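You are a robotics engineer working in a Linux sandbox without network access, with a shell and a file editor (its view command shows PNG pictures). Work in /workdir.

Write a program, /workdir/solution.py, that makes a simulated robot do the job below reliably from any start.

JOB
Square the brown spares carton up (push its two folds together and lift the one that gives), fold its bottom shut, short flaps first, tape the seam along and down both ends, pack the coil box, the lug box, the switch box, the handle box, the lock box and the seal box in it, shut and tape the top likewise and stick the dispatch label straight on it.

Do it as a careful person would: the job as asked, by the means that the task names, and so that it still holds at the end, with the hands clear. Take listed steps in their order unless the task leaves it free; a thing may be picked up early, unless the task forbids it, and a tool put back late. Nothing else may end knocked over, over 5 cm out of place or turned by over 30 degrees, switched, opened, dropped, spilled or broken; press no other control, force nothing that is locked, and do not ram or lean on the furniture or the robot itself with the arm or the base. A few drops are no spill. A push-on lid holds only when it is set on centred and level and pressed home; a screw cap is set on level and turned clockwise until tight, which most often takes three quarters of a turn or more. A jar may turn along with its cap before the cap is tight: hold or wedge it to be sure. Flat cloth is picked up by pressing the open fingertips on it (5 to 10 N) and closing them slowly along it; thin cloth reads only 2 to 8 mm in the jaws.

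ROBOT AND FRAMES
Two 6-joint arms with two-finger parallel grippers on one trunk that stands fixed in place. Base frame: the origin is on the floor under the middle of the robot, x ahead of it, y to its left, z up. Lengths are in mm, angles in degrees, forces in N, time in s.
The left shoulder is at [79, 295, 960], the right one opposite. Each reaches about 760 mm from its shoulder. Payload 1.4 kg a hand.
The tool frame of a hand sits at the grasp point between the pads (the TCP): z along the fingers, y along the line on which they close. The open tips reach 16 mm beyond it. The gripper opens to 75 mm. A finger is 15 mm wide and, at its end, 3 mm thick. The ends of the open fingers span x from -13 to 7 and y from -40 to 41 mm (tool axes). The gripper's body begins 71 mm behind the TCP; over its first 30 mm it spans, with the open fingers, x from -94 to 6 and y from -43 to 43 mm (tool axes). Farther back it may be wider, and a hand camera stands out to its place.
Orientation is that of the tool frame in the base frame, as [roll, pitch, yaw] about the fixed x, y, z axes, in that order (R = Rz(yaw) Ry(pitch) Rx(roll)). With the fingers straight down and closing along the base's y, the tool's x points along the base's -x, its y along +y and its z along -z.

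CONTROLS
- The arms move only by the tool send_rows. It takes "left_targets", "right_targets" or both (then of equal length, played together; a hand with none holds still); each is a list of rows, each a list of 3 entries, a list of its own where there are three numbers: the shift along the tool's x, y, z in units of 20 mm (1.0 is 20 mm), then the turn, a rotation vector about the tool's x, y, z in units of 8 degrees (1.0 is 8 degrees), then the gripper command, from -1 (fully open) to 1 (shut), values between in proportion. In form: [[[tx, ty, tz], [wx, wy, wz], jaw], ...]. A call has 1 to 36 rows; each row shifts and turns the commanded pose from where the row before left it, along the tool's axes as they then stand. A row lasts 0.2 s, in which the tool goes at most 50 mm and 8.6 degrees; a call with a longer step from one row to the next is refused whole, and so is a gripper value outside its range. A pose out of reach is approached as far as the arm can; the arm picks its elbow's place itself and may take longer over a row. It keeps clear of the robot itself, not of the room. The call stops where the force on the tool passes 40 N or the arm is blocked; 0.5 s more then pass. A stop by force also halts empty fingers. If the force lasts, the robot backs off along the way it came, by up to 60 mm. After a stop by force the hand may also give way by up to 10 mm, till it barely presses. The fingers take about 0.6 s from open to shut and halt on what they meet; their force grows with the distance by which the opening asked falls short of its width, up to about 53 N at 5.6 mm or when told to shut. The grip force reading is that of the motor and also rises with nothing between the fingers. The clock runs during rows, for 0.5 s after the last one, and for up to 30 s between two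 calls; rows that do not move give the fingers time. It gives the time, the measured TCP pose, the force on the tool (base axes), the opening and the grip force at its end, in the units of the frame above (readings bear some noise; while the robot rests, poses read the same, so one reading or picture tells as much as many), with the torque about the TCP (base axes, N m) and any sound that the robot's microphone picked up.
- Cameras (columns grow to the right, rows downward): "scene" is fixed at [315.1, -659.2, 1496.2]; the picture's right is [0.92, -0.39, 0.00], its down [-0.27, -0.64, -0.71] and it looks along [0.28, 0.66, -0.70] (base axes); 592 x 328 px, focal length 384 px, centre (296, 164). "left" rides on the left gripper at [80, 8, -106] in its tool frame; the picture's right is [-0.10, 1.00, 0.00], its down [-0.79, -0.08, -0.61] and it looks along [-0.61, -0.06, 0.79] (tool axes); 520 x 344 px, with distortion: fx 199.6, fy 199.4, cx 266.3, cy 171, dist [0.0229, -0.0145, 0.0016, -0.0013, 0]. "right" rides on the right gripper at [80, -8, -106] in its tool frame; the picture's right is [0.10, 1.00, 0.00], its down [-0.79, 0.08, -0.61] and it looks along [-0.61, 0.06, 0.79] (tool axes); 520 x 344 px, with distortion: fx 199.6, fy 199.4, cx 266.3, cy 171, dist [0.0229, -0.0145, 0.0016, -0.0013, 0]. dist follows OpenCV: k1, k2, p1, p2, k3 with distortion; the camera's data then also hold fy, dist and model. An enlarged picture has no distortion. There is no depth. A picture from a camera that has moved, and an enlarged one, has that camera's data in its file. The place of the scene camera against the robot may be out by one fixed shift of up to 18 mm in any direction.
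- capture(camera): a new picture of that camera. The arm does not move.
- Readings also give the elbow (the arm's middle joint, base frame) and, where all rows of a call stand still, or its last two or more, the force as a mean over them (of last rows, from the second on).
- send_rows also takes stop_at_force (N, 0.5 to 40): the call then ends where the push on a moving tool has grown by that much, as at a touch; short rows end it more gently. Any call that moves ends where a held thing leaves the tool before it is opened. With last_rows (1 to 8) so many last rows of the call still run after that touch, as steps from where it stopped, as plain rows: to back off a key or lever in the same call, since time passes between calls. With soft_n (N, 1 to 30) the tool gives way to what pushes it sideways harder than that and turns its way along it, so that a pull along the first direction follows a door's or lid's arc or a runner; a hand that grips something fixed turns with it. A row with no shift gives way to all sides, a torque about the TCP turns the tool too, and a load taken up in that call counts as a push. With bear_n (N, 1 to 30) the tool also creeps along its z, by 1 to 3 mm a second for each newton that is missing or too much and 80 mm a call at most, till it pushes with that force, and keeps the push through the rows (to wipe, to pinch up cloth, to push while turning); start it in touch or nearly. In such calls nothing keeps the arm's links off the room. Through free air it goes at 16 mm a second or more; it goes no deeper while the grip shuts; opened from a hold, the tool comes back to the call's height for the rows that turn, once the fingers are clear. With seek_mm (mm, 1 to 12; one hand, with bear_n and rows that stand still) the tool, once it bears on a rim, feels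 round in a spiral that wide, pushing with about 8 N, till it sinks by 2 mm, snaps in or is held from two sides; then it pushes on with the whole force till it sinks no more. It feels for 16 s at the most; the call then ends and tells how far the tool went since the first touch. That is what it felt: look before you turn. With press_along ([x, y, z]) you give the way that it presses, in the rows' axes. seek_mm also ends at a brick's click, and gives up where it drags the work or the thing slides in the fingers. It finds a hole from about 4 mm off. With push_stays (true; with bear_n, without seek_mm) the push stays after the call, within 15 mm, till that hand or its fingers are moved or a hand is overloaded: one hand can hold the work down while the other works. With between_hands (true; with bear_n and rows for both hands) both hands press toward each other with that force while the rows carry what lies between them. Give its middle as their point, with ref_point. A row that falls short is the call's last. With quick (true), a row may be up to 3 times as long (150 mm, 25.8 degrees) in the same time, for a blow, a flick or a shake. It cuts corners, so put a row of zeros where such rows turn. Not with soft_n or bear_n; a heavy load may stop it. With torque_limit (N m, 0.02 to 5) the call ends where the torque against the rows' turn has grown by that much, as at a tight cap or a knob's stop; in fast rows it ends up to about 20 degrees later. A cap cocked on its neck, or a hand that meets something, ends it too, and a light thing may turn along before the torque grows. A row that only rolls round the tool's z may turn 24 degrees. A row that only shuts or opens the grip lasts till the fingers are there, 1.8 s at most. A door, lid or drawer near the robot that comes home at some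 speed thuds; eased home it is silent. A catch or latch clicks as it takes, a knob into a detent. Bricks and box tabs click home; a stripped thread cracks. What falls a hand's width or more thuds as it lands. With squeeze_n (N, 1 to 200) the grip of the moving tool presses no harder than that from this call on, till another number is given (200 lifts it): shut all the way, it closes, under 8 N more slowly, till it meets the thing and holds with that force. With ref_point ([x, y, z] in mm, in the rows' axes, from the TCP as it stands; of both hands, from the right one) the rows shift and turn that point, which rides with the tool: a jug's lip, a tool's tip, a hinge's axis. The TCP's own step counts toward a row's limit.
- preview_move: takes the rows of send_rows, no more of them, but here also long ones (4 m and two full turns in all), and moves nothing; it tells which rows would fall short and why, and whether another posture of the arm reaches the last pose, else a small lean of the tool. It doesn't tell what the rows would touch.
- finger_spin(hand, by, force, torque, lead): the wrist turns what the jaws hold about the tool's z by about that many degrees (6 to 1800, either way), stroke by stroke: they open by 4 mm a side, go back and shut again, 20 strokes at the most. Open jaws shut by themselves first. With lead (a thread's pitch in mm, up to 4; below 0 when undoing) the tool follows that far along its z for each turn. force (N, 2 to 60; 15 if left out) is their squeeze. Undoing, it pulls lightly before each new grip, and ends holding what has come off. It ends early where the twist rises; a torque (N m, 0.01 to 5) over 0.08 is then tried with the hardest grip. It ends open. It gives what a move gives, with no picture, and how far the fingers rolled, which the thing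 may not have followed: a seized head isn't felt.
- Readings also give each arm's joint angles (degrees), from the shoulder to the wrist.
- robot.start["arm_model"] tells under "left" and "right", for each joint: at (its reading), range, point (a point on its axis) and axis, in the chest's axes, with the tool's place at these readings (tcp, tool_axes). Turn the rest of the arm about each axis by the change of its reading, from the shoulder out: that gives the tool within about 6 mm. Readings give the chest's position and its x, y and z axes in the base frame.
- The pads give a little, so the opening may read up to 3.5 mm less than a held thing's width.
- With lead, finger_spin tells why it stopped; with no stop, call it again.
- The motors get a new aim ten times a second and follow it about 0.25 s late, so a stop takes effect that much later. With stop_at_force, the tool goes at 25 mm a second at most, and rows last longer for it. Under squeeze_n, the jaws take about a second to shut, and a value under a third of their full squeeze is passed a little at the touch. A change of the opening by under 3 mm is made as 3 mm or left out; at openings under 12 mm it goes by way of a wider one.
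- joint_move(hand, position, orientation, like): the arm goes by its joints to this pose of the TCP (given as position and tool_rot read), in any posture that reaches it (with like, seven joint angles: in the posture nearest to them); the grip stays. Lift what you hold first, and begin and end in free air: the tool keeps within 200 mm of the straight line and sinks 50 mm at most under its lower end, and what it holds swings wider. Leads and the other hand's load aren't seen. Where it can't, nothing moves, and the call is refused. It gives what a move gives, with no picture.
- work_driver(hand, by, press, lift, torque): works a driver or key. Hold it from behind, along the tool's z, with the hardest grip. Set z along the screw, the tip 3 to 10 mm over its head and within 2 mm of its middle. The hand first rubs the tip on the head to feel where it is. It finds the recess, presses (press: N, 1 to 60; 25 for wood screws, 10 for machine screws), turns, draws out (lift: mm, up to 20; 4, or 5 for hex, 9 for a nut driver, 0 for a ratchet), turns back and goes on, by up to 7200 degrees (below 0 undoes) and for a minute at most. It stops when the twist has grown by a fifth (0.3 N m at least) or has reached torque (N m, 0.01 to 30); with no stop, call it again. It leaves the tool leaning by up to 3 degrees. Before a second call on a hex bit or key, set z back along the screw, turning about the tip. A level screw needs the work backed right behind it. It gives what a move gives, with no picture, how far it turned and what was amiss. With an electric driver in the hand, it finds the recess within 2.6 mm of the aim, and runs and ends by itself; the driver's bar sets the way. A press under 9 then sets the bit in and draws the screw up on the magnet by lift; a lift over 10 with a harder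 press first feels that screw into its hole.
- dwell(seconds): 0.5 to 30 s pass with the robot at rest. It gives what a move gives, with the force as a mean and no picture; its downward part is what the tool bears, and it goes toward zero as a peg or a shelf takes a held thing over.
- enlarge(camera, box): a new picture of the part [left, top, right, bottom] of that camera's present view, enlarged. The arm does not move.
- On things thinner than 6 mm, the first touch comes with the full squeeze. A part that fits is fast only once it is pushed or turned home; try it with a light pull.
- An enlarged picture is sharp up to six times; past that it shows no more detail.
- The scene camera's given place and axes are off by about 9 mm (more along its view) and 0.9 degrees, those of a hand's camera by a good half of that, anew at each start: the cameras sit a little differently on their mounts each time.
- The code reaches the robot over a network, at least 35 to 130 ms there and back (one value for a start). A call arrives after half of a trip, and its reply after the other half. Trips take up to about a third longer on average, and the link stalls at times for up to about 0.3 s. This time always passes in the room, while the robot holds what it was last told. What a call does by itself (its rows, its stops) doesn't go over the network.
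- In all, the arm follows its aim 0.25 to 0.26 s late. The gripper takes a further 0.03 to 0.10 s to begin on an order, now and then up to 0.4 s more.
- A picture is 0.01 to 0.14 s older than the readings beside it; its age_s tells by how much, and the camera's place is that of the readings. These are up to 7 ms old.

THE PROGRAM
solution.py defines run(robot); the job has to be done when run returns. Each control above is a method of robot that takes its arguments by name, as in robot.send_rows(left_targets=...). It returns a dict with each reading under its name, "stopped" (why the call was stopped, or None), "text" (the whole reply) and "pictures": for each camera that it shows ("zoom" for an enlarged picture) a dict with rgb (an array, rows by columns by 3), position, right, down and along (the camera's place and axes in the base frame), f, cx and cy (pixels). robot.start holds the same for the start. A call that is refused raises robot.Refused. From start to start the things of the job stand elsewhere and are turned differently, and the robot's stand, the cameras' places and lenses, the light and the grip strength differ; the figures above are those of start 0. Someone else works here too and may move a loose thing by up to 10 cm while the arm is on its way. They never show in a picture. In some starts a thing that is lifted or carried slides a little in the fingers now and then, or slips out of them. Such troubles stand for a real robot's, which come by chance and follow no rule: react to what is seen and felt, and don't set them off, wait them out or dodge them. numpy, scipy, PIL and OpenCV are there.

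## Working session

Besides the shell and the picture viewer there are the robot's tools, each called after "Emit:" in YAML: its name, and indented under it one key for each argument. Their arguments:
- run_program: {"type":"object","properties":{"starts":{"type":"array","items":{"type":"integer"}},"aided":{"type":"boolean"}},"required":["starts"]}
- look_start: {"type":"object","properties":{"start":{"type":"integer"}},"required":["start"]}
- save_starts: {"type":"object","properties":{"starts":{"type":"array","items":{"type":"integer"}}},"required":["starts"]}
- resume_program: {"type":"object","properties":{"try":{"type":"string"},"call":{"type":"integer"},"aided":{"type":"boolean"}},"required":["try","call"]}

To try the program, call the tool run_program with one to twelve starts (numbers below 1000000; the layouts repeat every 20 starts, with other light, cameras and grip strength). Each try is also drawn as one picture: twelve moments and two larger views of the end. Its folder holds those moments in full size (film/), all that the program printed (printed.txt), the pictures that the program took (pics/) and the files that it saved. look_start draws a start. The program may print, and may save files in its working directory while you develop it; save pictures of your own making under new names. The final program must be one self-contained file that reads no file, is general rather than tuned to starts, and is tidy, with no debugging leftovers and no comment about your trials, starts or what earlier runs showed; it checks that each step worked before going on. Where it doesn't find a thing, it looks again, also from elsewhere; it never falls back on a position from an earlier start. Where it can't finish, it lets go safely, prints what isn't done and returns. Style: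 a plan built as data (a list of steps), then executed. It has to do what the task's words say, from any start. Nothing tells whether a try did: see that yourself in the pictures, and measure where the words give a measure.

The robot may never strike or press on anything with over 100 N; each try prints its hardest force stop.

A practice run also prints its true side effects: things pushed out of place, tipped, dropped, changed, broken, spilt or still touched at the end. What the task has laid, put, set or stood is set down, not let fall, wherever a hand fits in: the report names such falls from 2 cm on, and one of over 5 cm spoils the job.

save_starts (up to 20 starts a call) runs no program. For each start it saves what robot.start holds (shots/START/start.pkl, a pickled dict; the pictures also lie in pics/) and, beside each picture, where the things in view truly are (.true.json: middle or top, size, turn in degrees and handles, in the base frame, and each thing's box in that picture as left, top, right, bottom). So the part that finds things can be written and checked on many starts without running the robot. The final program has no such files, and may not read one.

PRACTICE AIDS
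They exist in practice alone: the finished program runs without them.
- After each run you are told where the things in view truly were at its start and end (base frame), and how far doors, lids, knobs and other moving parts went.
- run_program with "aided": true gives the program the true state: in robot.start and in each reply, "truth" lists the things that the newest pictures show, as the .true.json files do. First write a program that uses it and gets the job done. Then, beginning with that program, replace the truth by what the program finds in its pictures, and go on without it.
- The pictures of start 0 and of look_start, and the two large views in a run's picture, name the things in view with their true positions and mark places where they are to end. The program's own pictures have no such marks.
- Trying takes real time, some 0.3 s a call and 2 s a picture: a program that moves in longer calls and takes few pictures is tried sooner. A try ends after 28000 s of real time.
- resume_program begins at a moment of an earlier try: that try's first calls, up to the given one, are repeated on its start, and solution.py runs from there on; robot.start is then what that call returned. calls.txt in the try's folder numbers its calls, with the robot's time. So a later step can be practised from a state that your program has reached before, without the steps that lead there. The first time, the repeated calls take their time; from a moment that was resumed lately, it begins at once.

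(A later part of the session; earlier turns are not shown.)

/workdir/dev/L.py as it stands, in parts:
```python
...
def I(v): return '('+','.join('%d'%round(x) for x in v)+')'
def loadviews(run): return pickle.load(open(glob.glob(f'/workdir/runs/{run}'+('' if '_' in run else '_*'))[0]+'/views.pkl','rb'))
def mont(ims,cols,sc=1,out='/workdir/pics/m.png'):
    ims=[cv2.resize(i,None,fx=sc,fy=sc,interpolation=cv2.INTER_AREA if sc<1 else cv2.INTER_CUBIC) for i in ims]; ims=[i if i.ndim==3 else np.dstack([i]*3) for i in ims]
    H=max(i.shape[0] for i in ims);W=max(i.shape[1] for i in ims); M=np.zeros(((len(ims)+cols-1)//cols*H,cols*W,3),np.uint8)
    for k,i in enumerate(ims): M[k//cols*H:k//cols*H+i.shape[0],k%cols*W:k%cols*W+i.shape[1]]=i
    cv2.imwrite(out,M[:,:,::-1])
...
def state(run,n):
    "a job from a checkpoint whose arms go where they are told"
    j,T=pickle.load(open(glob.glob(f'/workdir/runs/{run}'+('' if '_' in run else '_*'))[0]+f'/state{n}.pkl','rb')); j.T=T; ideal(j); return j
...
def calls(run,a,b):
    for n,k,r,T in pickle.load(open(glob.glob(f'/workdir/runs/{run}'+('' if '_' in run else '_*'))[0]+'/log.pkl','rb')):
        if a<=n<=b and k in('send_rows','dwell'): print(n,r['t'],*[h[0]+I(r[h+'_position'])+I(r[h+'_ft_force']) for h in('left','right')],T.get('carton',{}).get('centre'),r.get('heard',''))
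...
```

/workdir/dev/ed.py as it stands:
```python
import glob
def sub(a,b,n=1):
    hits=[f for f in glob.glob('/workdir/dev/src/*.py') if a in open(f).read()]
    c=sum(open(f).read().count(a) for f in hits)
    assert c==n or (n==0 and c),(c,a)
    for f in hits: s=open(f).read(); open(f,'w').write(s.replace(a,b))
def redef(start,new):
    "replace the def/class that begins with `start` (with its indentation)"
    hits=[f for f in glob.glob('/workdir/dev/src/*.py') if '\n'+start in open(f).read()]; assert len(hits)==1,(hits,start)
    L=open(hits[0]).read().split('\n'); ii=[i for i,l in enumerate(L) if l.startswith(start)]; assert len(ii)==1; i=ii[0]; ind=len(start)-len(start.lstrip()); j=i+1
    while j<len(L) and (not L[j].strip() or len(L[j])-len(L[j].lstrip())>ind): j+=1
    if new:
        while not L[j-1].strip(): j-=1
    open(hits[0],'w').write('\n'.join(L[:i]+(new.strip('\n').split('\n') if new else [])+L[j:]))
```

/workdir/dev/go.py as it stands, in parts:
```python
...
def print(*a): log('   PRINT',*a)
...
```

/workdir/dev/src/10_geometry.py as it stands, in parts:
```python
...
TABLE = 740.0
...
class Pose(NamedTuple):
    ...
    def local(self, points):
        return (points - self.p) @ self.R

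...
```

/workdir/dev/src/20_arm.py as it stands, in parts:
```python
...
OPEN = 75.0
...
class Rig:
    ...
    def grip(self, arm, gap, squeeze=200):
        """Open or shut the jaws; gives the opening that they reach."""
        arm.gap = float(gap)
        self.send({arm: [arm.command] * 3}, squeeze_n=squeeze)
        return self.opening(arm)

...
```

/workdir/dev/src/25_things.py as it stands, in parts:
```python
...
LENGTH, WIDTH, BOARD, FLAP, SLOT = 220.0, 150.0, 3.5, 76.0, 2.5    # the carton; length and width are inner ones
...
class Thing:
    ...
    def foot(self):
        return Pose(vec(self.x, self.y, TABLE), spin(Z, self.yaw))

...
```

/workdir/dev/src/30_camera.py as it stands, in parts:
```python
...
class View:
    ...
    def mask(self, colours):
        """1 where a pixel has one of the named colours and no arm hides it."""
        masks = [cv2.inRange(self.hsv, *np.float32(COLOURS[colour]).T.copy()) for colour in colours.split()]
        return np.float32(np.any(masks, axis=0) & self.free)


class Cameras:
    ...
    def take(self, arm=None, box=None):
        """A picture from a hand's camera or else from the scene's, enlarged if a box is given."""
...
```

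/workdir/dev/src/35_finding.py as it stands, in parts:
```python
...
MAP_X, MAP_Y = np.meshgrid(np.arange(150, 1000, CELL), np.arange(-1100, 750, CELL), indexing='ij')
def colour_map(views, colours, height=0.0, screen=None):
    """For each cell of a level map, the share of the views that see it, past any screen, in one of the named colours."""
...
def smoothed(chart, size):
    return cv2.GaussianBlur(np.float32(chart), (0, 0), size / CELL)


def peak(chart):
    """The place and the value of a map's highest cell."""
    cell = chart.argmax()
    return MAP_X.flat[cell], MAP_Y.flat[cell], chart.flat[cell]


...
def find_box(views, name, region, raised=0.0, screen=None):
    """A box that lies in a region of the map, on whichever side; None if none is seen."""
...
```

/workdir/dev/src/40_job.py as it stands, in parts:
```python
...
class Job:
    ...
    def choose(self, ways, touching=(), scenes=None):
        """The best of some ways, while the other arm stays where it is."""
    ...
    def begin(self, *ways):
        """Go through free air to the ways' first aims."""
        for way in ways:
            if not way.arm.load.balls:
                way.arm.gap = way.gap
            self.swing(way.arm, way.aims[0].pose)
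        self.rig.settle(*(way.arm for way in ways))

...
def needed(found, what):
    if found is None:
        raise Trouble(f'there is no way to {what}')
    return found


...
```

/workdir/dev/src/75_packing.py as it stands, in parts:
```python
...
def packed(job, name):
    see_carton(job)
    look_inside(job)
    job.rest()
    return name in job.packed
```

```bash
cd /workdir/dev && cat src/35_finding.py src/75_packing.py; cat tail.py go.py
```

```text
# ----------------------------------------------------------------------------------------------- finding things

CELL = 4.0
MAP_X, MAP_Y = np.meshgrid(np.arange(150, 1000, CELL), np.arange(-1100, 750, CELL), indexing='ij')


def colour_map(views, colours, height=0.0, screen=None):
    """For each cell of a level map, the share of the views that see it, past any screen, in one of the named colours."""
    points = np.stack([MAP_X, MAP_Y, np.full_like(MAP_X, TABLE + height)], axis=-1)
    coloured, seen = 0, 0.5
    for view in views:
        clear = ~screen.hides(points, view.pose.p) if screen else 1
        coloured = coloured + clear * view.sample(view.mask(colours), points)
        seen = seen + clear * view.sample(view.free, points)
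    return coloured / seen


def smoothed(chart, size):
    return cv2.GaussianBlur(np.float32(chart), (0, 0), size / CELL)


def peak(chart):
    """The place and the value of a map's highest cell."""
    cell = chart.argmax()
    return MAP_X.flat[cell], MAP_Y.flat[cell], chart.flat[cell]


def silhouette(view, solids):
    """Convex solids drawn in a view: the mask, and the part of the picture that it covers."""
    outlines = [view.project(solid) for solid in solids if (view.pose.local(solid)[:, 2] > 5).all()]
    every = np.concatenate(outlines or [np.zeros((1, 2))])
    low = np.clip(every.min(axis=0).astype(int), 0, np.array(view.shape[::-1]) - 1)
    high = np.clip(every.max(axis=0).astype(int) + 2, low + 1, view.shape[::-1])
    mask = np.zeros((high - low)[::-1], np.uint8)
    for outline in outlines:
        cv2.fillConvexPoly(mask, cv2.convexHull(np.int32((outline - low) * 16)), 1, cv2.LINE_8, 4)
    return mask, (slice(low[1], high[1]), slice(low[0], high[0]))


def hulls(mask):
    """A mask with each of its patches made convex."""
    patches = cv2.morphologyEx(cv2.medianBlur(np.uint8(mask), 3), cv2.MORPH_CLOSE, np.ones((7, 7)))
    for contour in cv2.findContours(patches, cv2.RETR_EXTERNAL, cv2.CHAIN_APPROX_SIMPLE)[0]:
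        cv2.fillConvexPoly(patches, cv2.convexHull(contour), 1)
    return patches


class Evidence:
    """Pictures in which each pixel speaks for a thing (its own colours and any print within them) or against it."""

    def __init__(self, views, own, against, printed=None):
        self.images = []
        for view in views:
            mask = view.mask(own)
            if printed:
                mask = np.maximum(mask, hulls(mask) * view.mask(printed))
            self.images.append((view, mask - view.mask(against) * (1 - mask)))

    def covered(self, thing):
        solids = thing.solids()
        for view, image in self.images:
            mask, part = silhouette(view, solids)
            yield image[part][mask > 0]

    def score(self, thing):
        return sum(values.sum() for values in self.covered(thing))

    def support(self, thing):
        """The share of the telling pixels in a thing's silhouette that speak for it."""
        values = np.concatenate(list(self.covered(thing)))
        return (values > 0).sum() / ((values != 0).sum() + 20)

    def fit(self, guesses, rounds=5, **steps):
        """Take the best guess and change the named fields, in ever finer steps, until its silhouette fits."""
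        thing = max(guesses, key=self.score)
        best = self.score(thing)
        for scale in 0.5 ** np.arange(rounds):
            for _ in range(8):
                before = best
                for (name, step), sign in itertools.product(steps.items(), (1, -1)):
                    trial = replace(thing, **{name: getattr(thing, name) + sign * scale * step})
                    score = self.score(trial)
                    if score > best:
                        thing, best = trial, score
                if best == before:
                    break
        return thing


def find_table(views):
    """The x of the table's near edge and the y of its left and right ends."""
    top = colour_map(views, 'table carton') > 0.45
    rows = np.flatnonzero(top.sum(axis=1) * CELL > 500)
    if not len(rows):
        raise Trouble('the table is not in view')
    columns = np.flatnonzero(top[rows[0]:rows[0] + 70].sum(axis=0) * CELL > 60)
    return MAP_X[rows[0], 0] - CELL / 2, MAP_Y[0, columns[-1]], MAP_Y[0, columns[0]]


def find_flat_carton(views):
    x, y, _ = peak(smoothed(colour_map(views, 'carton', 10), 70))
    evidence = Evidence(views, 'carton', 'table pale')
    carton = evidence.fit([Carton(x, y, yaw) for yaw in range(-170, 0, 10)], x=12, y=12, yaw=4)
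    if evidence.support(carton) < 0.8:
        raise Trouble('the flat carton is not in view')
    return carton


def find_card(views, edge):
    pale = colour_map(views, 'pale', 10) * (MAP_X > edge + 300)
    foot = pale * np.roll(colour_map(views, 'table carton', 10), 6, axis=0)
    x, y, _ = peak(cv2.blur(np.float32(foot), (int(420 / CELL), 3)))
    return Evidence(views, 'pale', 'table').fit([Card(x - 15, y)], rounds=3, x=8, y=8)


def find_gun(views):
    ring, core = colour_map(views, 'tape', 53), colour_map(views, 'blue', 53)
    x, y, _ = peak(smoothed(core, 16) * smoothed(ring, 36) * smoothed(ring + core, 30) ** 2)
    evidence = Evidence(views, 'tape blue', 'table')
    gun = evidence.fit([Gun(x, y, yaw) for yaw in range(-180, 180, 6)], x=6, y=6, yaw=3)
    if evidence.support(gun) < 0.8:
        raise Trouble('the tape gun is not in view')
    return gun


def find_feeder(views, edge):
    """The label feeder and the label that it holds out."""
    top = FEEDER_SIZE[2]
    region = (MAP_X > edge + 200) & (MAP_X < edge + 520)
    chart = smoothed(colour_map(views, 'pale', top), 25) * smoothed(colour_map(views, 'green', top), 35)
    x, y, _ = peak(chart * smoothed(colour_map(views, 'dark', top / 2), 35) * region)
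    guesses = [Cuboid(x, y, yaw, tuple(LABEL_SIZE), top - 0.5) for yaw in range(-150, -20, 10)]
    evidence = Evidence(views, 'pale green', 'dark table')
    label = evidence.fit(guesses, x=8, y=8, yaw=4)
    if evidence.support(label) < 0.7:
        raise Trouble('the label is not in view')
    guess = Cuboid(*label.foot(26 * Y)[:2], label.yaw, tuple(FEEDER_SIZE))
    return Evidence(views, 'dark', 'table').fit([guess], rounds=3, x=3, y=3), label


def find_box(views, name, region, raised=0.0, screen=None):
    """A box that lies in a region of the map, on whichever side; None if none is seen."""
    colour, size = BOXES[name]
    x, y, strength = peak(smoothed(colour_map(views, colour, raised + size[2] / 2, screen) * region, 14))
    if strength < 0.08:
        return None
    evidence = Evidence(views, colour, 'shade' if raised else 'table', printed='pale dark')
    fits = []
    for order in ((0, 1, 2), (2, 1, 0), (2, 0, 1)):
        guesses = [Cuboid(x, y, yaw, tuple(size[axis] for axis in order), raised) for yaw in range(-90, 90, 45)]
        fits += [evidence.fit([guess], rounds=2, x=6, y=6, yaw=14) for guess in guesses]
    box = evidence.fit(fits, rounds=3, x=2, y=2, yaw=4)
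    return box if evidence.support(box) > 0.6 else None


# ----------------------------------------------------------------------------------------------------- packing

FLOOR = 6.0


class Slot(NamedTuple):
    """A box's place in the carton, the hand that reaches it, and how that hand has to lean to fit in."""
    along: float
    across: float
    hand: str
    lean: float


SLOTS = {'coil': Slot(0, -33, 'right', 0), 'lug': Slot(7, 33, 'right', -2),
         'switch': Slot(-77, -31, 'right', 36), 'handle': Slot(-71, 31, 'right', 34),
         'lock': Slot(78, -31, 'left', 37), 'seal': Slot(80, 31, 'left', 37)}
# Height above a slot, shift towards the seam, shift backward for each degree of lean, and share of any extra lean.
DESCENT = ((190, 15, 1.5, 1), (140, 15, 0.25, 1), (95, 15, 0.25, 0.8), (48, 15, 0.25, 0.4), (40, 4, 0.1, 0), (0, 0, 0, 0))


def packing_ways(job, slot, box, held):
    """Ways to take a held box down the middle of the carton and aside to its slot."""
    arm, foot, side = getattr(job, slot.hand), job.carton.foot, np.sign(slot.across)
    place = box.moved_to(slot.along, slot.across, 90)
    floor = max([FLOOR] + [other.raised + other.size[2] for other in job.packed.values() if place.overlap(other) > 0.1])
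    R = foot.R @ spin(X, 6 * side) @ fingers(90 - 90 * arm.side, slot.lean)
    corners = (Pose(R=R) @ held @ box.foot.inverse())(box.solids()[0])
    down = Pose(foot((slot.along, slot.across, floor)) - (*corners.mean(axis=0)[:2], corners[:, 2].min()), R)
    for lean in np.linspace(slot.lean, 38, 4):
        aims = [Aim(down.shifted(foot.R @ (-arm.side * back * slot.lean, -side * inward, height))
                    @ Pose(-90 * Z, spin(Y, share * (slot.lean - lean))) @ Pose(90 * Z))
                for height, inward, back, share in DESCENT]
        yield Way(arm, aims, job.rig.opening(arm) + 11, lean / 100, replace(place, raised=floor))


def packing_grasps(job, name, box, *tilts):
    """Ways to take a box across its narrow side as its slot calls for."""
    slot = SLOTS[name]
    ways = grasps(getattr(job, slot.hand), box, slot.lean + vec(0, 6, -6, 12), *tilts)
    return [way for way in ways if way.note == min(box.size[:2])]


def pack(job, name):
    for least in (0.45, 0, -9):
        if job.merit(packing_grasps(job, name, locate_box(job, name)), [name]) > least:
            break
        move_box(job, name)
    held = pick_box(job, name, lambda box: packing_grasps(job, name, box)).load.box
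    way = needed(job.choose(packing_ways(job, SLOTS[name], held.stood, held.foot), ['carton'], []), f'put the {name} box in')
    put_box(job, way)
    job.packed[name] = way.note


def look_inside(job):
    """Bring the list of the boxes in the carton up to date."""
    carton, arm = job.carton, job.right
    ways = [Way(arm, [Aim.at(carton.foot((90, -15, 305)), carton.foot.R @ fingers(180 + toe, lean), part=arm.mount.p)],
                cost=lean / 20) for lean in (-12, -4) for toe in (0, 15)]
    job.begin(needed(job.choose(ways), 'look into the carton'))
    views = [job.cameras.take(arm)]
    cells = carton.foot.local(np.stack([MAP_X, MAP_Y, np.full_like(MAP_X, TABLE)], axis=-1))
    inside = (abs(cells[..., :2]) < (LENGTH / 2, WIDTH / 2)).all(axis=-1)
    for name in BOXES.keys() - job.things.keys():
        box = find_box(views, name, inside, job.packed[name].raised if name in job.packed else FLOOR)
        job.packed.pop(name, None)
        if box:
            job.packed[name] = box.moved_to(*carton.foot.local(box.foot.p)[:2], box.yaw - carton.yaw)


def packed(job, name):
    see_carton(job)
    look_inside(job)
    job.rest()
    return name in job.packed


# ---- dev harness
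import sys,types,pickle,base64,zlib,time,traceback
np.set_printoptions(precision=1,suppress=True,linewidth=170)
def I(v): return '('+','.join('%d'%round(x) for x in v)+')'
_m=types.ModuleType('L'); _m.__dict__.update(globals()); sys.modules['L']=_m
Rig.__getstate__=lambda s:{k:v for k,v in s.__dict__.items() if k not in('robot','reply')}
TRUTH={}; FRESH={}; LOG=[]; LOGF=open('log.txt','w',buffering=1); VIEWS=[]
_print=print
def log(*a): _print(*a,file=LOGF)
class Spy:
    def __init__(s,r,n): s.r=r; s.start=r.start; s.Refused=r.Refused; s.n=n; s.t=0; s.see(r.start)
    def see(s,r):
        T={t['name'].replace('brown spares ','').replace('carton ',''):t for t in r.get('truth',[])}; TRUTH.update(T); FRESH.update(T); return T
    def __getattr__(s,k):
        def f(**kw):
            s.n+=1; r=getattr(s.r,k)(**kw)
            if k in('send_rows','dwell'): FRESH.clear()
            T=s.see(r); s.t=r.get('t',s.t)
            ex={a:v for a,v in r.items() if not a.startswith(('left_','right_','chest')) and a not in('text','t','truth','pictures','arm_model') and 'joints allow' not in a and 'stopped in' not in a and 'so far' not in a and v is not None}
            if ex and ex.get('heard')!='rip' and k in('send_rows','dwell'): log('  !!',s.n,s.t,str(ex)[:200])
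            LOG.append((s.n,k,{a:v for a,v in r.items() if a not in('text','pictures','truth')},T)); return r
        return f
def st():
    T=FRESH
    return ' '.join('%s=%d'%(''.join(w[0] for w in k.split()[:2]),t['now']) for k,t in sorted(T.items()) if 'now' in t and k!='back wall' and abs(t['now'])>=1 and not(k=='right wall' and 'left wall' in T))+(' c%s %d %d'%(I(T['carton']['centre']),T['carton']['yaw'],T['carton']['tilt']) if 'carton' in T else '')
def show(rig,tag=''):
    log(tag,'#%d'%rig.robot.n,*['%s%s e%s F%s g%d'%(a.name[0],I(a.pose.p),I(a.pose.p-a.aim.pose.p),I(rig.reply[a.name+'_ft_force']),rig.opening(a)) for a in rig.arms],st())
_take=Cameras.take
def _spy_take(s,*a,**k):
    v=_take(s,*a,**k); v.n=s.rig.robot.n; VIEWS.append(v); return v
Cameras.take=_spy_take
def checkpoint(job,tag=''):
    job.rig.wait(.5); n=job.rig.robot.n; pickle.dump((job,TRUTH),open(f'state{n}.pkl','wb')); log('CHECKPOINT',n,tag,'t',job.rig.robot.t)
def dump(name,x): pickle.dump(x,open(name+'.pkl','wb'))
def run(robot):
    robot=Spy(robot,RESUME[0] if RESUME else 0)
    if RESUME:
        job,T=pickle.loads(zlib.decompress(base64.b64decode(RESUME[1]))); TRUTH.update({**T,**TRUTH}); job.rig.robot=robot; job.rig.note(robot.start)
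    else: job=Job(robot)
    try: experiment(job)
    except Exception as e: log(traceback.format_exc()); _print('EXC',repr(e)[:200])
    dump('log',LOG); dump('views',(VIEWS,TRUTH,job))
def report(job):
    c=job.carton; t=TRUTH['carton']
    if not hasattr(job,'G'):
        tc=vec(*t['centre'])+75*spin(Z,t['yaw'])@X; job.G=c.foot@Carton(tc[0],tc[1],t['yaw']).foot.inverse()
        log('   edge',job.edge,job.left_end,job.right_end,'gauge',I(c.foot.p-tc),*[a.offset for a in job.arms])
    log('   seen',I((c.x,c.y,c.yaw)),'corner %d'%c.corner,'lying'*c.lying,I((c.front,c.right,c.back,c.left)),'| true',st())
    bad=[(n,I(job.G(TRUTH[n+' box']['centre'])-job.things[n].middle.p)) for n in BOXES if n in job.things and n+' box' in TRUTH and norm(job.G(TRUTH[n+' box']['centre'])-job.things[n].middle.p)>11]
    if bad: log('   boxes off',bad)
    if 'gun' in job.things and 'blue tape gun' in FRESH:
        t=FRESH['blue tape gun']; g=job.things['gun']; e=job.G(t['centre'])-g.middle((-37.5,-9.5,0))
        if norm(e)>7 or abs(g.yaw-t['yaw'])>3: log('   gun off',I(e),g.yaw,t['yaw'])
def _traced(f):
    def g(s,*a,**k):
        try: return f(s,*a,**k)
        finally:
            if VERBOSE: show(s,'    '+f.__name__)
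    return g
VERBOSE=0
Rig.move=_traced(Rig.move)
_wait=Rig.wait
def _w(s,t):
    _wait(s,t)
    if t>3: show(s,'    wait')
Rig.wait=_w
_report=report
def report(job):
    _report(job)
    if job.packed and 'inside' in TRUTH:
        t=TRUTH['inside']; F=Pose(vec(*t['top']),spin(Z,job.carton.yaw+wrap(t['yaw']-job.carton.yaw,180)))
        log('   carton err',I((job.carton.foot.p-job.G(F.p))[:2]),'in:',*['%s%s%d%s/%s'%(n[:2],I(F.local(vec(*b['centre']))-BOXES[n][1][2]/2*Z),wrap(b['yaw']-t['yaw']-90,180),' T%d'%b['tilt'] if b['tilt']>3 else '',I(job.packed[n].foot.p[:2])) for n in BOXES if n in job.packed for b in [TRUTH[n+' box']]])
STOP=99
FROM=None
TRIES=9
def print(*a): log('   PRINT',*a)
def _logged(f,tag):
    def g(job,*a):
        t=time.process_time()
        if tag=='act': log('==',job.step,PLAN[job.step].name,'AGAIN %d'%job.attempt if job.attempt else '','#%d'%job.rig.robot.n)
        try: r=f(job,*a)
        except Exception as e: log('   EXC',tag,repr(e)[:150],'#%d'%job.rig.robot.n,[f.name for f in traceback.extract_tb(e.__traceback__) if len(f.name)>1]); raise
        if tag=='done' and 'carton' in job.things: report(job)
        if tag=='done' and not r: log('   NOT OK')
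        return r
    return g
def experiment(job):
    job.step=getattr(job,'step',0) if FROM is None else FROM; t0=time.time()
    while job.step<min(STOP,len(PLAN)):
        s=PLAN[job.step]
        if not perform(job,s._replace(act=_logged(s.act,'act'),done=_logged(s.done,'done'),tries=min(TRIES,s.tries))): _print('FAILED',job.step,s.name); log('FAILED'); return
        job.step+=1; checkpoint(job)
    log('FINISHED real %d s'%(time.time()-t0))
```

```bash
cd /workdir/dev && cat src/30_camera.py | sed -n 1,140p; ./sm 072_start24 072_start25 072_start29 072_start35 | cut -c1-200 | grep -v "NOT OK" | head -70
```

```text
# ----------------------------------------------------------------------------------------------------- cameras

TABLE_COLOUR = vec(1.225, 1, 0.818)
# Ranges of hue and saturation after the white balance, and of brightness as a share of the table's.
COLOURS = {'table': ((12, 31), (0.24, 0.42), (0.3, 1.6)), 'carton': ((31, 44), (0.37, 0.66), (0.25, 9)),
           'red': ((-15, 14), (0.42, 1), (0.3, 9)), 'orange': ((17, 36), (0.56, 1), (0.3, 9)),
           'yellow': ((42, 66), (0.42, 1), (0.4, 9)), 'green': ((110, 165), (0.25, 1), (0.25, 9)),
           'blue': ((200, 235), (0.3, 1), (0.35, 9)), 'purple': ((258, 310), (0.22, 1), (0.3, 9)),
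           'tape': ((17, 35), (0.46, 1), (0.3, 9)), 'shade': ((25, 46), (0.3, 0.66), (0.1, 1.25)),
           'pale': ((-45, 315), (0, 0.22), (0.95, 9)), 'dark': ((-45, 315), (0, 0.24), (0, 0.8))}


def camera_pose(picture):
    """A picture's camera as the robot gives it: x to the right, y downward, z along the view."""
    left, _, right = np.linalg.svd(np.column_stack([picture['right'], picture['down'], picture['along']]))
    return Pose(vec(*picture['position']), left @ right)


class View:
    """An undistorted picture with the true pose of its camera and the postures of the arms at that moment."""

    def __init__(self, picture, arm, motors):
        self.arm, self.motors = arm, motors
        self.told = self.pose = camera_pose(picture)
        self.focal = vec(picture['f'], picture.get('fy', picture['f']))
        self.centre = vec(picture['cx'], picture['cy']) - 0.5
        self.rgb = np.ascontiguousarray(picture['rgb'], np.uint8)
        self.shape = self.rgb.shape[:2]
        if picture.get('dist') is not None:
            lens = np.array([[self.focal[0], 0, self.centre[0]], [0, self.focal[1], self.centre[1]], [0, 0, 1]])
            maps = cv2.initUndistortRectifyMap(lens, vec(*picture['dist']), None, lens, self.shape[::-1], cv2.CV_32F)
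            self.rgb = cv2.remap(self.rgb, *maps, cv2.INTER_CUBIC, borderMode=cv2.BORDER_REPLICATE)
        self.gaps = {each: each.gap for each in motors}
        self.free = self.hsv = None

    def project(self, points):
        local = self.pose.local(points)
        return local[..., :2] / np.maximum(local[..., 2:], 5) * self.focal + self.centre

    def rays(self, pixels):
        """Unit directions through pixels, in the camera's axes."""
        flat = (pixels - self.centre) / self.focal
        return unit(np.concatenate([flat, np.ones_like(flat[..., :1])], axis=-1))

    def at_height(self, pixels, z):
        rays = self.rays(pixels) @ self.pose.R.T
        return self.pose.p + rays * (z - self.pose.p[2]) / np.minimum(rays[..., 2:], -1e-3)

    def sample(self, image, points):
        """The values of an image at the places where a two-dimensional array of points shows; 0 outside it."""
        pixels = np.clip(self.project(points), -9, 9999).astype(np.float32)
        return cv2.remap(image.astype(np.float32), pixels, None, cv2.INTER_LINEAR)

    def mask_arms(self):
        """Work out which pixels no arm can be hiding."""
        hidden = np.zeros(self.shape, np.uint8)
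        turns = np.arange(0, 360, 30)[:, None]
        for arm, motor in self.motors.items():
            q = arm.true_joints(motor)
            finger_backs = arm.balls(q, self.gaps[arm] + 28, Load())[FINGER_ENDS:-LINKS - len(HAND_BALLS)]
            for *centre, radius in (*arm.balls(q, self.gaps[arm]), *finger_backs):
                radius += 4 if arm is self.arm else 12
                if self.pose.local(vec(*centre))[2] > radius:
                    sight = unit(centre - self.pose.p)
                    across = unit(np.cross(sight, self.pose.R[:, 0]))
                    rim = centre + radius * (cos(turns) * across + sin(turns) * np.cross(sight, across))
                    cv2.fillConvexPoly(hidden, self.project(rim).round().astype(np.int32), 1)
        self.free = hidden == 0

    def table_pixels(self):
        """The colours of pixels that show the bare table."""
        points = np.stack(grid(np.arange(300, 800, 8), np.arange(-800, 500, 8), [TABLE]), axis=-1)[None]
        colours = self.sample(self.rgb, points)[self.sample(self.free, points) > 0.99] + 1
        return colours[norm(np.log(colours / colours[:, 1:2] / TABLE_COLOUR)) < 0.13]

    def balance(self, gains):
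        """Take the camera's colour cast and exposure out of the picture."""
        table = self.table_pixels()
        level = np.median(table[:, 0]) if len(table) > 60 else 0.9 * np.median(self.rgb.max(axis=2)[self.free])
        self.hsv = cv2.cvtColor(cv2.GaussianBlur(np.float32(self.rgb * gains / level), (0, 0), 0.6), cv2.COLOR_RGB2HSV)
        self.hsv[..., 0] = (self.hsv[..., 0] + 45) % 360 - 45

    def mask(self, colours):
        """1 where a pixel has one of the named colours and no arm hides it."""
        masks = [cv2.inRange(self.hsv, *np.float32(COLOURS[colour]).T.copy()) for colour in colours.split()]
        return np.float32(np.any(masks, axis=0) & self.free)


class Cameras:
    """Takes pictures and keeps what is known about the cameras."""

    def __init__(self, rig):
        self.rig = rig
        self.scene_error = Pose()
        self.gains = {}
        pictures = rig.robot.start['pictures']
        self.lenses = {arm: View(pictures[arm.name if arm else 'scene'], arm, {}) for arm in (None, *rig.arms)}
        for arm in rig.arms:
            arm.mount = arm.reading.inverse() @ self.lenses[arm].told

    def pose(self, arm):
        return arm.pose @ arm.mount if arm else self.lenses[None].told @ self.scene_error

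    def take(self, arm=None, box=None):
        """A picture from a hand's camera or else from the scene's, enlarged if a box is given."""
        camera, robot = arm.name if arm else 'scene', self.rig.robot
        if box is None:
            picture = robot.capture(camera=camera)['pictures'][camera]
        else:
            picture = robot.enlarge(camera=camera, box=[float(edge) for edge in box])['pictures']['zoom']
        view = View(picture, arm, {each: each.motor for each in self.rig.arms})
        view.pose = self.pose(arm)
        view.mask_arms()
        view.balance(self.gains.get(arm, 1))
        return view

    def close_up(self, arm, block):
        """A picture enlarged around a block; None if that camera does not face it."""
        lens = self.lenses[arm]
        lens.pose, size = self.pose(arm), vec(*lens.shape[::-1])
        if (abs(lens.project(block.pose.p) / size - 0.5) > 0.52).any():
            return None
        pixels = np.clip(lens.project(block.corners()), 0, size)
        half = size / 2 * np.clip((np.ptp(pixels, axis=0) / size).max(), 0.2, 1)
        if half[0] > 0.45 * size[0]:
            return self.take(arm)
        middle = np.clip((pixels.min(axis=0) + pixels.max(axis=0)) / 2, half, size - half)
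        return self.take(arm, (*middle - half, *middle + half))

    def find_casts(self, views):
        """Set each camera's white balance by the table's colour."""
        for arm in {view.arm for view in views}:
            table = np.concatenate([view.table_pixels() for view in views if view.arm is arm])
            if len(table) < 200:
                raise Trouble('the table is not in view')
            self.gains[arm] = TABLE_COLOUR / np.median(table / table[:, 1:2], axis=0)
        for view in views:
            view.balance(self.gains[view.arm])


# 072_start24
== 2 slide the flat carton into reach  #113
   seen (423,-230,-92) corner 2 lying (0,0,0,0) | true lw=2 c(437,-152,742) -92 0
== 2 slide the flat carton into reach AGAIN 1 #125
== 21 pack the switch box  #587
   seen (393,-144,-89) corner 90  (0,0,0,0) | true lw=89 c(482,-140,792) -89 90
== 21 pack the switch box AGAIN 1 #646
   EXC act Trouble('the switch box is not in view') #661 ['pack', 'locate_box']
   seen (393,-144,-88) corner 90  (0,0,0,0) | true lw=89 rb=89 c(482,-140,792) -89 90
== 21 pack the switch box AGAIN 2 #672
   EXC act Trouble('the switch box is not in view') #687 ['pack', 'locate_box']
   seen (395,-144,-89) corner 90  (0,0,0,0) | true lw=89 rb=89 c(482,-140,792) -89 90
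== 21 pack the switch box AGAIN 3 #698
   EXC act Trouble('the switch box is not in view') #713 ['pack', 'locate_box']
   seen (393,-144,-89) corner 90  (0,0,0,0) | true lw=89 rb=89 c(482,-140,792) -89 90
FAILED
# 072_start25
== 2 slide the flat carton into reach  #100
   seen (425,-242,-94) corner 2 lying (0,0,0,0) | true lw=2 c(435,-162,742) -94 0
== 2 slide the flat carton into reach AGAIN 1 #115
== 21 pack the switch box  #565
   seen (404,-141,-90) corner 92  (0,0,0,0) | true bt=1 lw=87 c(485,-134,792) -91 90
== 21 pack the switch box AGAIN 1 #618
   EXC act Trouble('the switch box is not in view') #633 ['pack', 'locate_box']
   seen (404,-140,-91) corner 92  (0,0,0,0) | true bt=1 lw=87 c(485,-134,792) -91 90
== 21 pack the switch box AGAIN 2 #642
   EXC act Trouble('the switch box is not in view') #657 ['pack', 'locate_box']
   seen (406,-140,-91) corner 92  (0,0,0,0) | true bt=1 lw=87 c(485,-134,792) -91 90
== 21 pack the switch box AGAIN 3 #667
   EXC act Trouble('the switch box is not in view') #682 ['pack', 'locate_box']
   seen (404,-140,-91) corner 92  (0,0,0,0) | true bt=1 lw=87 c(485,-134,792) -91 90
FAILED
# 072_start29
   seen (244,-158,-87) corner 89  (90,90,90,90) | true bb=90 bt=1 fb=90 lb=94 lw=88 rb=91 c(173,-160,838) -88 66
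== 16 turn the carton back AGAIN 1 #421
== 20 pack the lug box  #541
  !! 556 954.0 {'stopped': 'stopped in row 4 (left hand): the held thing left the tool; the commanded pose is now the measured one'}
   EXC act Trouble('stopped in row 4 (left hand): the held thing left the tool; the commanded pose is now the measured one') #556 ['pack', 'move_box', 'pick_box', 'move', 'send']
   seen (349,-154,-88) corner 91  (0,0,0,0) | true bt=1 rb=90 rw=88 c(428,-152,792) -89 90
== 20 pack the lug box AGAIN 1 #573
== 21 pack the switch box  #638
   seen (352,-152,-90) corner 91  (0,0,0,0) | true bt=1 lt=-1 rb=89 rw=88 c(431,-150,792) -90 90
== 21 pack the switch box AGAIN 1 #699
   EXC act Trouble('the switch box is not in view') #714 ['pack', 'locate_box']
   seen (351,-152,-90) corner 91  (0,0,0,0) | true bt=1 lt=-1 rb=89 rw=88 c(431,-150,792) -90 90
== 21 pack the switch box AGAIN 2 #725
   EXC act Trouble('the switch box is not in view') #740 ['pack', 'locate_box']
   seen (351,-153,-90) corner 91  (0,0,0,0) | true bt=1 lt=-1 rb=89 rw=88 c(431,-150,792) -90 90
== 21 pack the switch box AGAIN 3 #751
   EXC act Trouble('the switch box is not in view') #766 ['pack', 'locate_box']
   seen (352,-151,-90) corner 91  (0,0,0,0) | true bt=1 lt=-1 rb=89 rw=88 c(431,-150,792) -90 90
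FAILED
# 072_start35
== 11 tape the right half of the bottom  #288
   EXC act Trouble('something holds a hand back') #298 ['tape', 'track']
   seen (426,-142,-35) corner 90  (55,90,55,90) | true bb=53 fb=53 lb=90 lw=89 rb=87 c(381,-206,866) -34 90
== 11 tape the right half of the bottom AGAIN 1 #303
== 18 stand it on its bottom  #460
   seen (396,-145,-90) corner 90 lying (0,0,0,0) | true bt=1 fb=90 lb=89 lw=89 rb=89 c(394,-144,895) -91 180
== 18 stand it on its bottom AGAIN 1 #478
== 21 pack the switch box  #609
   seen (415,-144,-91) corner 91  (0,0,0,0) | true lw=89 c(492,-144,792) -91 90
== 21 pack the switch box AGAIN 1 #670
   EXC act Trouble('the switch box is not in view') #685 ['pack', 'locate_box']
   seen (416,-144,-91) corner 91  (0,0,0,0) | true lw=89 c(492,-144,792) -91 90
== 21 pack the switch box AGAIN 2 #712
   EXC act Trouble('the switch box is not in view') #727 ['pack', 'locate_box']
   seen (404,-142,-91) corner 91  (0,0,0,0) | true lw=89 c(480,-145,792) -92 90
== 21 pack the switch box AGAIN 3 #737
   EXC act Trouble('the switch box is not in view') #752 ['pack', 'locate_box']
```

```bash
cd /workdir/dev && cat > y_.py <<'E'
from L import *
ims=[]
for s,n in ((24,646),(25,618),(29,699),(35,670)):
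    V,T,job=loadviews(f'072_start{s}')
    v=[v for v in V if v.n<n and v.arm is not None and v.arm.name=='right'][-1]
    print(s,v.n,T['switch box']['centre'],T['switch box']['tilt'],job.carton, {k:I(b.foot.p) for k,b in job.packed.items()})
    im=v.rgb.copy(); ims.append(im.copy()); im[v.mask('blue')>0]=(0,0,255); im[~v.free]//=2; ims.append(im)
    carton=job.carton
    cells = carton.foot.local(np.stack([MAP_X, MAP_Y, np.full_like(MAP_X, TABLE)], axis=-1))
    inside = (abs(cells[..., :2]) < (LENGTH / 2, WIDTH / 2)).all(axis=-1)
    print(peak(smoothed(colour_map([v], 'blue', 21) * inside, 14)),find_box([v],'switch',inside,6))
mont(ims,2,1)
E
python3 y_.py
```

```text
24 645 [372.0, -71.0, 762.0] 0 Carton(x=np.float64(393.25), y=np.float64(-143.5), yaw=np.float64(-89.0), corner=np.float64(90.25), lying=False, lower=90, front=0.0, right=0.0, back=0.0, left=0.0) {'lug': '(8,30,740)', 'coil': '(-2,-32,740)'}
(np.float64(150.0), np.float64(-1100.0), np.float32(0.0)) None
25 617 [378.0, -62.0, 762.0] 0 Carton(x=np.float64(404.5), y=np.float64(-140.5), yaw=np.float64(-90.75), corner=np.float64(92.75), lying=False, lower=90, front=0.0, right=0.0, back=0.0, left=0.0) {'coil': '(-2,-34,740)', 'lug': '(4,30,740)'}
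(np.float64(150.0), np.float64(-1100.0), np.float32(0.0)) None
29 698 [328.0, -72.0, 762.0] 0 Carton(x=np.float64(351.5), y=np.float64(-151.25), yaw=np.float64(-90.25), corner=np.float64(91.5), lying=False, lower=90, front=0.0, right=0.0, back=0.0, left=0.0) {'lug': '(-6,30,740)', 'coil': '(-12,-36,740)'}
(np.float64(342.0), np.float64(-80.0), np.float32(0.019262245)) None
35 669 [375.0, -68.0, 762.0] 0 Carton(x=np.float64(403.75), y=np.float64(-143.5), yaw=np.float64(-91.5), corner=np.float64(91.0), lying=False, lower=90, front=0.0, right=0.0, back=0.0, left=0.0) {'lug': '(4,30,740)', 'coil': '(-1,-36,740)'}
(np.float64(150.0), np.float64(-1100.0), np.float32(0.0)) None
```

View /workdir/pics/m.png

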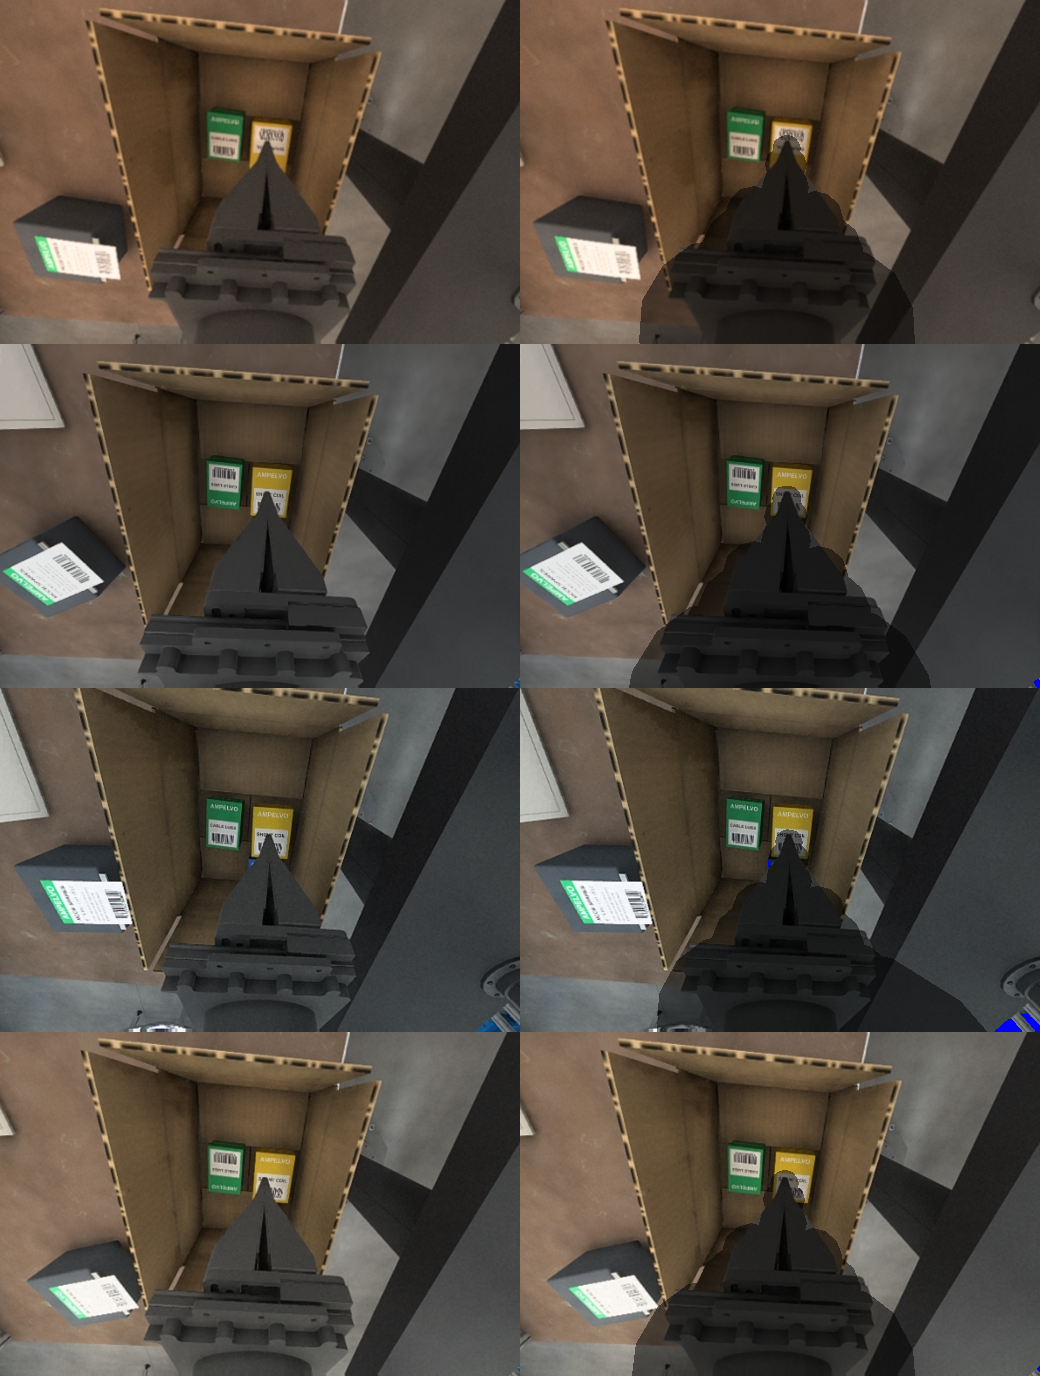

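```bash
cd /workdir/dev && cat > y_.py <<'E'
from ed import *
sub("""                cost=lean / 20) for lean in (-12, -4) for toe in (0, 15)]
    job.begin(needed(job.choose(ways), 'look into the carton'))
    views = [job.cameras.take(arm)]
""","""                OPEN, lean / 20) for lean in (-12, -4) for toe in (0, 15)]
    job.begin(needed(job.choose(ways), 'look into the carton'))
    views = [job.cameras.take(arm)]
    job.rig.grip(arm, 0)    # shut, the fingers hide another part of the floor
    views.append(job.cameras.take(arm))
""")
E
python3 y_.py; N=40 ./sm 072_start29 072_start23 072_start26 072_start32 072_start34 | cut -c1-210 | grep -v "NOT OK" | grep -v "switch box" | head -90
```

```text
# 072_start29
== 10 fetch the tape gun  #227
  !! 248 481.5 {'right hand out of reach, approached as far as the arm can': "row 1 (row 1: the arm can't take that pose from this posture; short by 0.0 mm and 4.0 degrees)"}
   EXC act Trouble('right hand out of reach, approached as far as the arm can') #248 ['fetch_gun', 'shift_gun', 'release_gun', 'grip', 'send']
   gun off (-20,52,0) 19.5 15.0
   seen (425,-163,-34) corner 90  (55,81,55,98) | true bb=53 lb=94 lw=88 c(384,-227,866) -33 90
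== 10 fetch the tape gun AGAIN 1 #249
== 16 turn the carton back  #400
   seen (244,-158,-87) corner 89  (90,90,90,90) | true bb=90 bt=1 fb=90 lb=94 lw=88 rb=91 c(173,-160,838) -88 66
== 16 turn the carton back AGAIN 1 #421
== 20 pack the lug box  #541
  !! 556 954.0 {'stopped': 'stopped in row 4 (left hand): the held thing left the tool; the commanded pose is now the measured one'}
   EXC act Trouble('stopped in row 4 (left hand): the held thing left the tool; the commanded pose is now the measured one') #556 ['pack', 'move_box', 'pick_box', 'move', 'send']
   seen (349,-154,-88) corner 91  (0,0,0,0) | true bt=1 rb=90 rw=88 c(428,-152,792) -89 90
== 20 pack the lug box AGAIN 1 #573
   seen (352,-152,-90) corner 91  (0,0,0,0) | true bt=1 lt=-1 rb=89 rw=88 c(431,-150,792) -90 90
   seen (351,-152,-90) corner 91  (0,0,0,0) | true bt=1 lt=-1 rb=89 rw=88 c(431,-150,792) -90 90
   seen (351,-153,-90) corner 91  (0,0,0,0) | true bt=1 lt=-1 rb=89 rw=88 c(431,-150,792) -90 90
   seen (352,-151,-90) corner 91  (0,0,0,0) | true bt=1 lt=-1 rb=89 rw=88 c(431,-150,792) -90 90
FAILED
# 072_start23
== 15 lay the tape gun down  #305
  !! 307 614.0 {'stopped': 'stopped in row 10 (right hand): the held thing left the tool; the commanded pose is now the measured one'}
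   EXC act Trouble('stopped in row 10 (right hand): the held thing left the tool; the commanded pose is now the measured one') #307 ['lay_gun_down', 'begin', 'swing', 'swing', 'send']
   EXC done Trouble('the tape gun is not in view') #313 ['gun_down', 'locate_gun', 'find_gun']
== 15 lay the tape gun down AGAIN 1 #313
   EXC act Trouble('the tape gun has slipped out of the jaws') #313 ['lay_gun_down', 'see_held_gun']
   EXC done Trouble('the tape gun is not in view') #318 ['gun_down', 'locate_gun', 'find_gun']
== 15 lay the tape gun down AGAIN 2 #318
   EXC act Trouble('the tape gun has slipped out of the jaws') #318 ['lay_gun_down', 'see_held_gun']
   EXC done Trouble('the tape gun is not in view') #323 ['gun_down', 'locate_gun', 'find_gun']
== 15 lay the tape gun down AGAIN 3 #323
   EXC act Trouble('the tape gun has slipped out of the jaws') #323 ['lay_gun_down', 'see_held_gun']
   EXC done Trouble('the tape gun is not in view') #328 ['gun_down', 'locate_gun', 'find_gun']
FAILED
# 072_start26
== 22 pack the handle box  #646
   EXC act Trouble('the jaws missed the handle box') #658 ['pack', 'move_box', 'pick_box']
   boxes off [('handle', '(57,78,0)')]
   seen (457,-146,-92) corner 91  (0,0,0,0) | true bt=1 lw=88 c(544,-142,792) -91 90
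== 22 pack the handle box AGAIN 1 #667
== 28 fold the long top flaps  #849
   EXC act Trouble('something holds a hand back') #858 ['fold_long', 'fold', 'track']
   seen (401,-152,-32) corner 91  (0,125,3,124) | true bb=90 bt=1 ft=1 lt=72 lw=88 rt=87 c(449,-85,792) -32 90
== 28 fold the long top flaps AGAIN 1 #882
== 30 tape the right half of the top  #971
   seen (425,-138,-35) corner 91  (55,90,55,90) | true bt=53 ft=5 lt=86 lw=88 rt=88 c(477,-73,792) -35 90
== 30 tape the right half of the top AGAIN 1 #1011
   EXC act Trouble('something holds a hand back') #1023 ['tape', 'track']
   seen (425,-138,-35) corner 92  (55,90,55,90) | true bt=53 ft=5 lt=86 lw=88 rt=88 c(477,-73,792) -35 90
== 30 tape the right half of the top AGAIN 2 #1028
   seen (425,-140,-35) corner 91  (55,90,55,90) | true bt=53 ft=5 lt=86 lw=88 rt=88 c(477,-73,792) -35 90
== 30 tape the right half of the top AGAIN 3 #1051
   EXC act Trouble('something holds a hand back') #1062 ['tape', 'track']
   seen (426,-139,-35) corner 93  (55,90,55,90) | true bt=53 ft=5 lt=86 lw=88 rt=88 c(477,-73,792) -35 90
FAILED
# 072_start32
== 2 slide the flat carton into reach  #44
  !! 53 89.7 {'heard': 'thud, thud, thud'}
   EXC done Trouble('the carton is not in view') #61 ['flat_in_place', 'see_carton']
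== 2 slide the flat carton into reach AGAIN 1 #61
   EXC act Trouble('the carton is not in view') #67 ['slide_flat', 'see_carton']
   EXC done Trouble('the carton is not in view') #73 ['flat_in_place', 'see_carton']
== 2 slide the flat carton into reach AGAIN 2 #73
   EXC act Trouble('the carton is not in view') #79 ['slide_flat', 'see_carton']
   EXC done Trouble('the carton is not in view') #85 ['flat_in_place', 'see_carton']
== 2 slide the flat carton into reach AGAIN 3 #85
   EXC act Trouble('the carton is not in view') #91 ['slide_flat', 'see_carton']
   EXC done Trouble('the carton is not in view') #97 ['flat_in_place', 'see_carton']
== 2 slide the flat carton into reach AGAIN 4 #97
   EXC act Trouble('the carton is not in view') #103 ['slide_flat', 'see_carton']
   EXC done Trouble('the carton is not in view') #109 ['flat_in_place', 'see_carton']
== 2 slide the flat carton into reach AGAIN 5 #109
   EXC act Trouble('the carton is not in view') #115 ['slide_flat', 'see_carton']
   EXC done Trouble('the carton is not in view') #121 ['flat_in_place', 'see_carton']
FAILED
# 072_start34
== 0 find everything  #0
   EXC act Trouble('the flat carton is not in view') #37 ['survey', 'find_flat_carton']

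== 0 find everything AGAIN 1 #37
   EXC act Trouble('the flat carton is not in view') #74 ['survey', 'find_flat_carton']

== 0 find everything AGAIN 2 #74
   EXC act Trouble('the flat carton is not in view') #111 ['survey', 'find_flat_carton']

== 0 find everything AGAIN 3 #111
   EXC act Trouble('the flat carton is not in view') #148 ['survey', 'find_flat_carton']

FAILED
```

```bash
cd /workdir/dev && head -8 ../runs/072_start32/log.txt | cut -c1-200; cat > y_.py <<'E'
from L import *
calls('072_start32',44,56)
j=state('072_start32',44); print(j.carton,j.stations)
V,T,job=loadviews('072_start34')
ims=[]
for v in V[:21]:
    if v.n in (2,4,6,8,10,12,33,34,35):
        im=v.rgb.copy(); ims.append(im.copy()); im[v.mask('carton')>0]=(255,255,0); im[v.mask('table')>0]=(0,120,0); ims.append(im)
print({(k.name if k else None):g*100 for k,g in job.cameras.gains.items()},T['carton'])
mont(ims[:8]+ims[12:16],4,.6)
E
python3 y_.py
```

```text
== 0 find everything  #0
   edge 356.0 492.0 -800.0 gauge (1,-1,-2) [ 0.9 -0.4 -0.2 -1.7 -2.7 -0.3] [-0.9  0.4 -0.8  1.2  1.9  2.3]
   seen (518,-117,-70) corner 2 lying (0,0,0,0) | true lw=2 c(490,-46,742) -69 0
CHECKPOINT 38  t 67.3
== 1 make room  #38
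   seen (518,-117,-70) corner 2 lying (0,0,0,0) | true  c(490,-46,742) -69 0
CHECKPOINT 44  t 72.2
== 2 slide the flat carton into reach  #44
44 72.2 l(285,222,1078)(0,-1,0) r(217,-303,1099)(1,0,-1) [490.0, -46.0, 742.0] 
48 76.5 l(369,10,816)(0,1,0) r(217,-303,1099)(0,2,0) [490.0, -46.0, 742.0] 
49 79.8 l(369,11,816)(0,1,0) r(462,-259,818)(-1,0,1) [490.0, -46.0, 742.0] 
50 80.6 l(371,6,813)(-1,1,0) r(465,-259,817)(-2,0,0) [490.0, -46.0, 742.0] 
51 81.4 l(371,7,814)(0,0,1) r(466,-259,817)(-1,-1,0) [490.0, -46.0, 742.0] 
52 82.2 l(369,10,810)(1,0,0) r(466,-259,817)(-1,0,-1) [490.0, -46.0, 742.0] 
53 89.7 l(330,-68,808)(0,1,0) r(311,-358,812)(0,1,0) [279.0, -670.0, 2.0] thud, thud, thud
54 93.1 l(286,220,1078)(0,-1,2) r(311,-358,812)(0,-1,-2) [279.0, -670.0, 2.0] 
55 95.7 l(285,221,1077)(1,0,0) r(217,-304,1096)(0,0,0) [279.0, -670.0, 2.0] 
Carton(x=np.float64(517.5), y=np.float64(-117.0), yaw=np.float64(-69.5), corner=2.0, lying=True, lower=0.0, front=0.0, right=0.0, back=0.0, left=0.0) {'opening': Carton(x=np.float64(431.0), y=-230, yaw=-90.0, corner=2.0, lying=True, lower=0.0, front=0.0, right=0.0, back=0.0, left=0.0), 'turning': Carton(x=np.float64(451.0), y=-145, yaw=-90.0, corner=90, lying=True, lower=0.0, front=0.0, right=0.0, back=0.0, left=0.0), 'packing': Carton(x=np.float64(441.0), y=-65, yaw=-90.0, corner=90, lying=False, lower=90, front=0.0, right=0.0, back=0.0, left=0.0), 'taping': Carton(x=np.float64(441.0), y=-140, yaw=-34, corner=90, lying=False, lower=90, front=90, right=90, back=90, left=90)}
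{None: array([104.5, 100. ,  95.2]), 'left': array([108.8, 100. ,  93.3]), 'right': array([108. , 100. , 104.3])} {'name': 'brown spares carton', 'centre': [421.0, -274.0, 742.0], 'size': [220.0, 101.0, 4.0], 'yaw': -61.0, 'tilt': 0, 'foot_top_z': [740.0, 743.0]}
```

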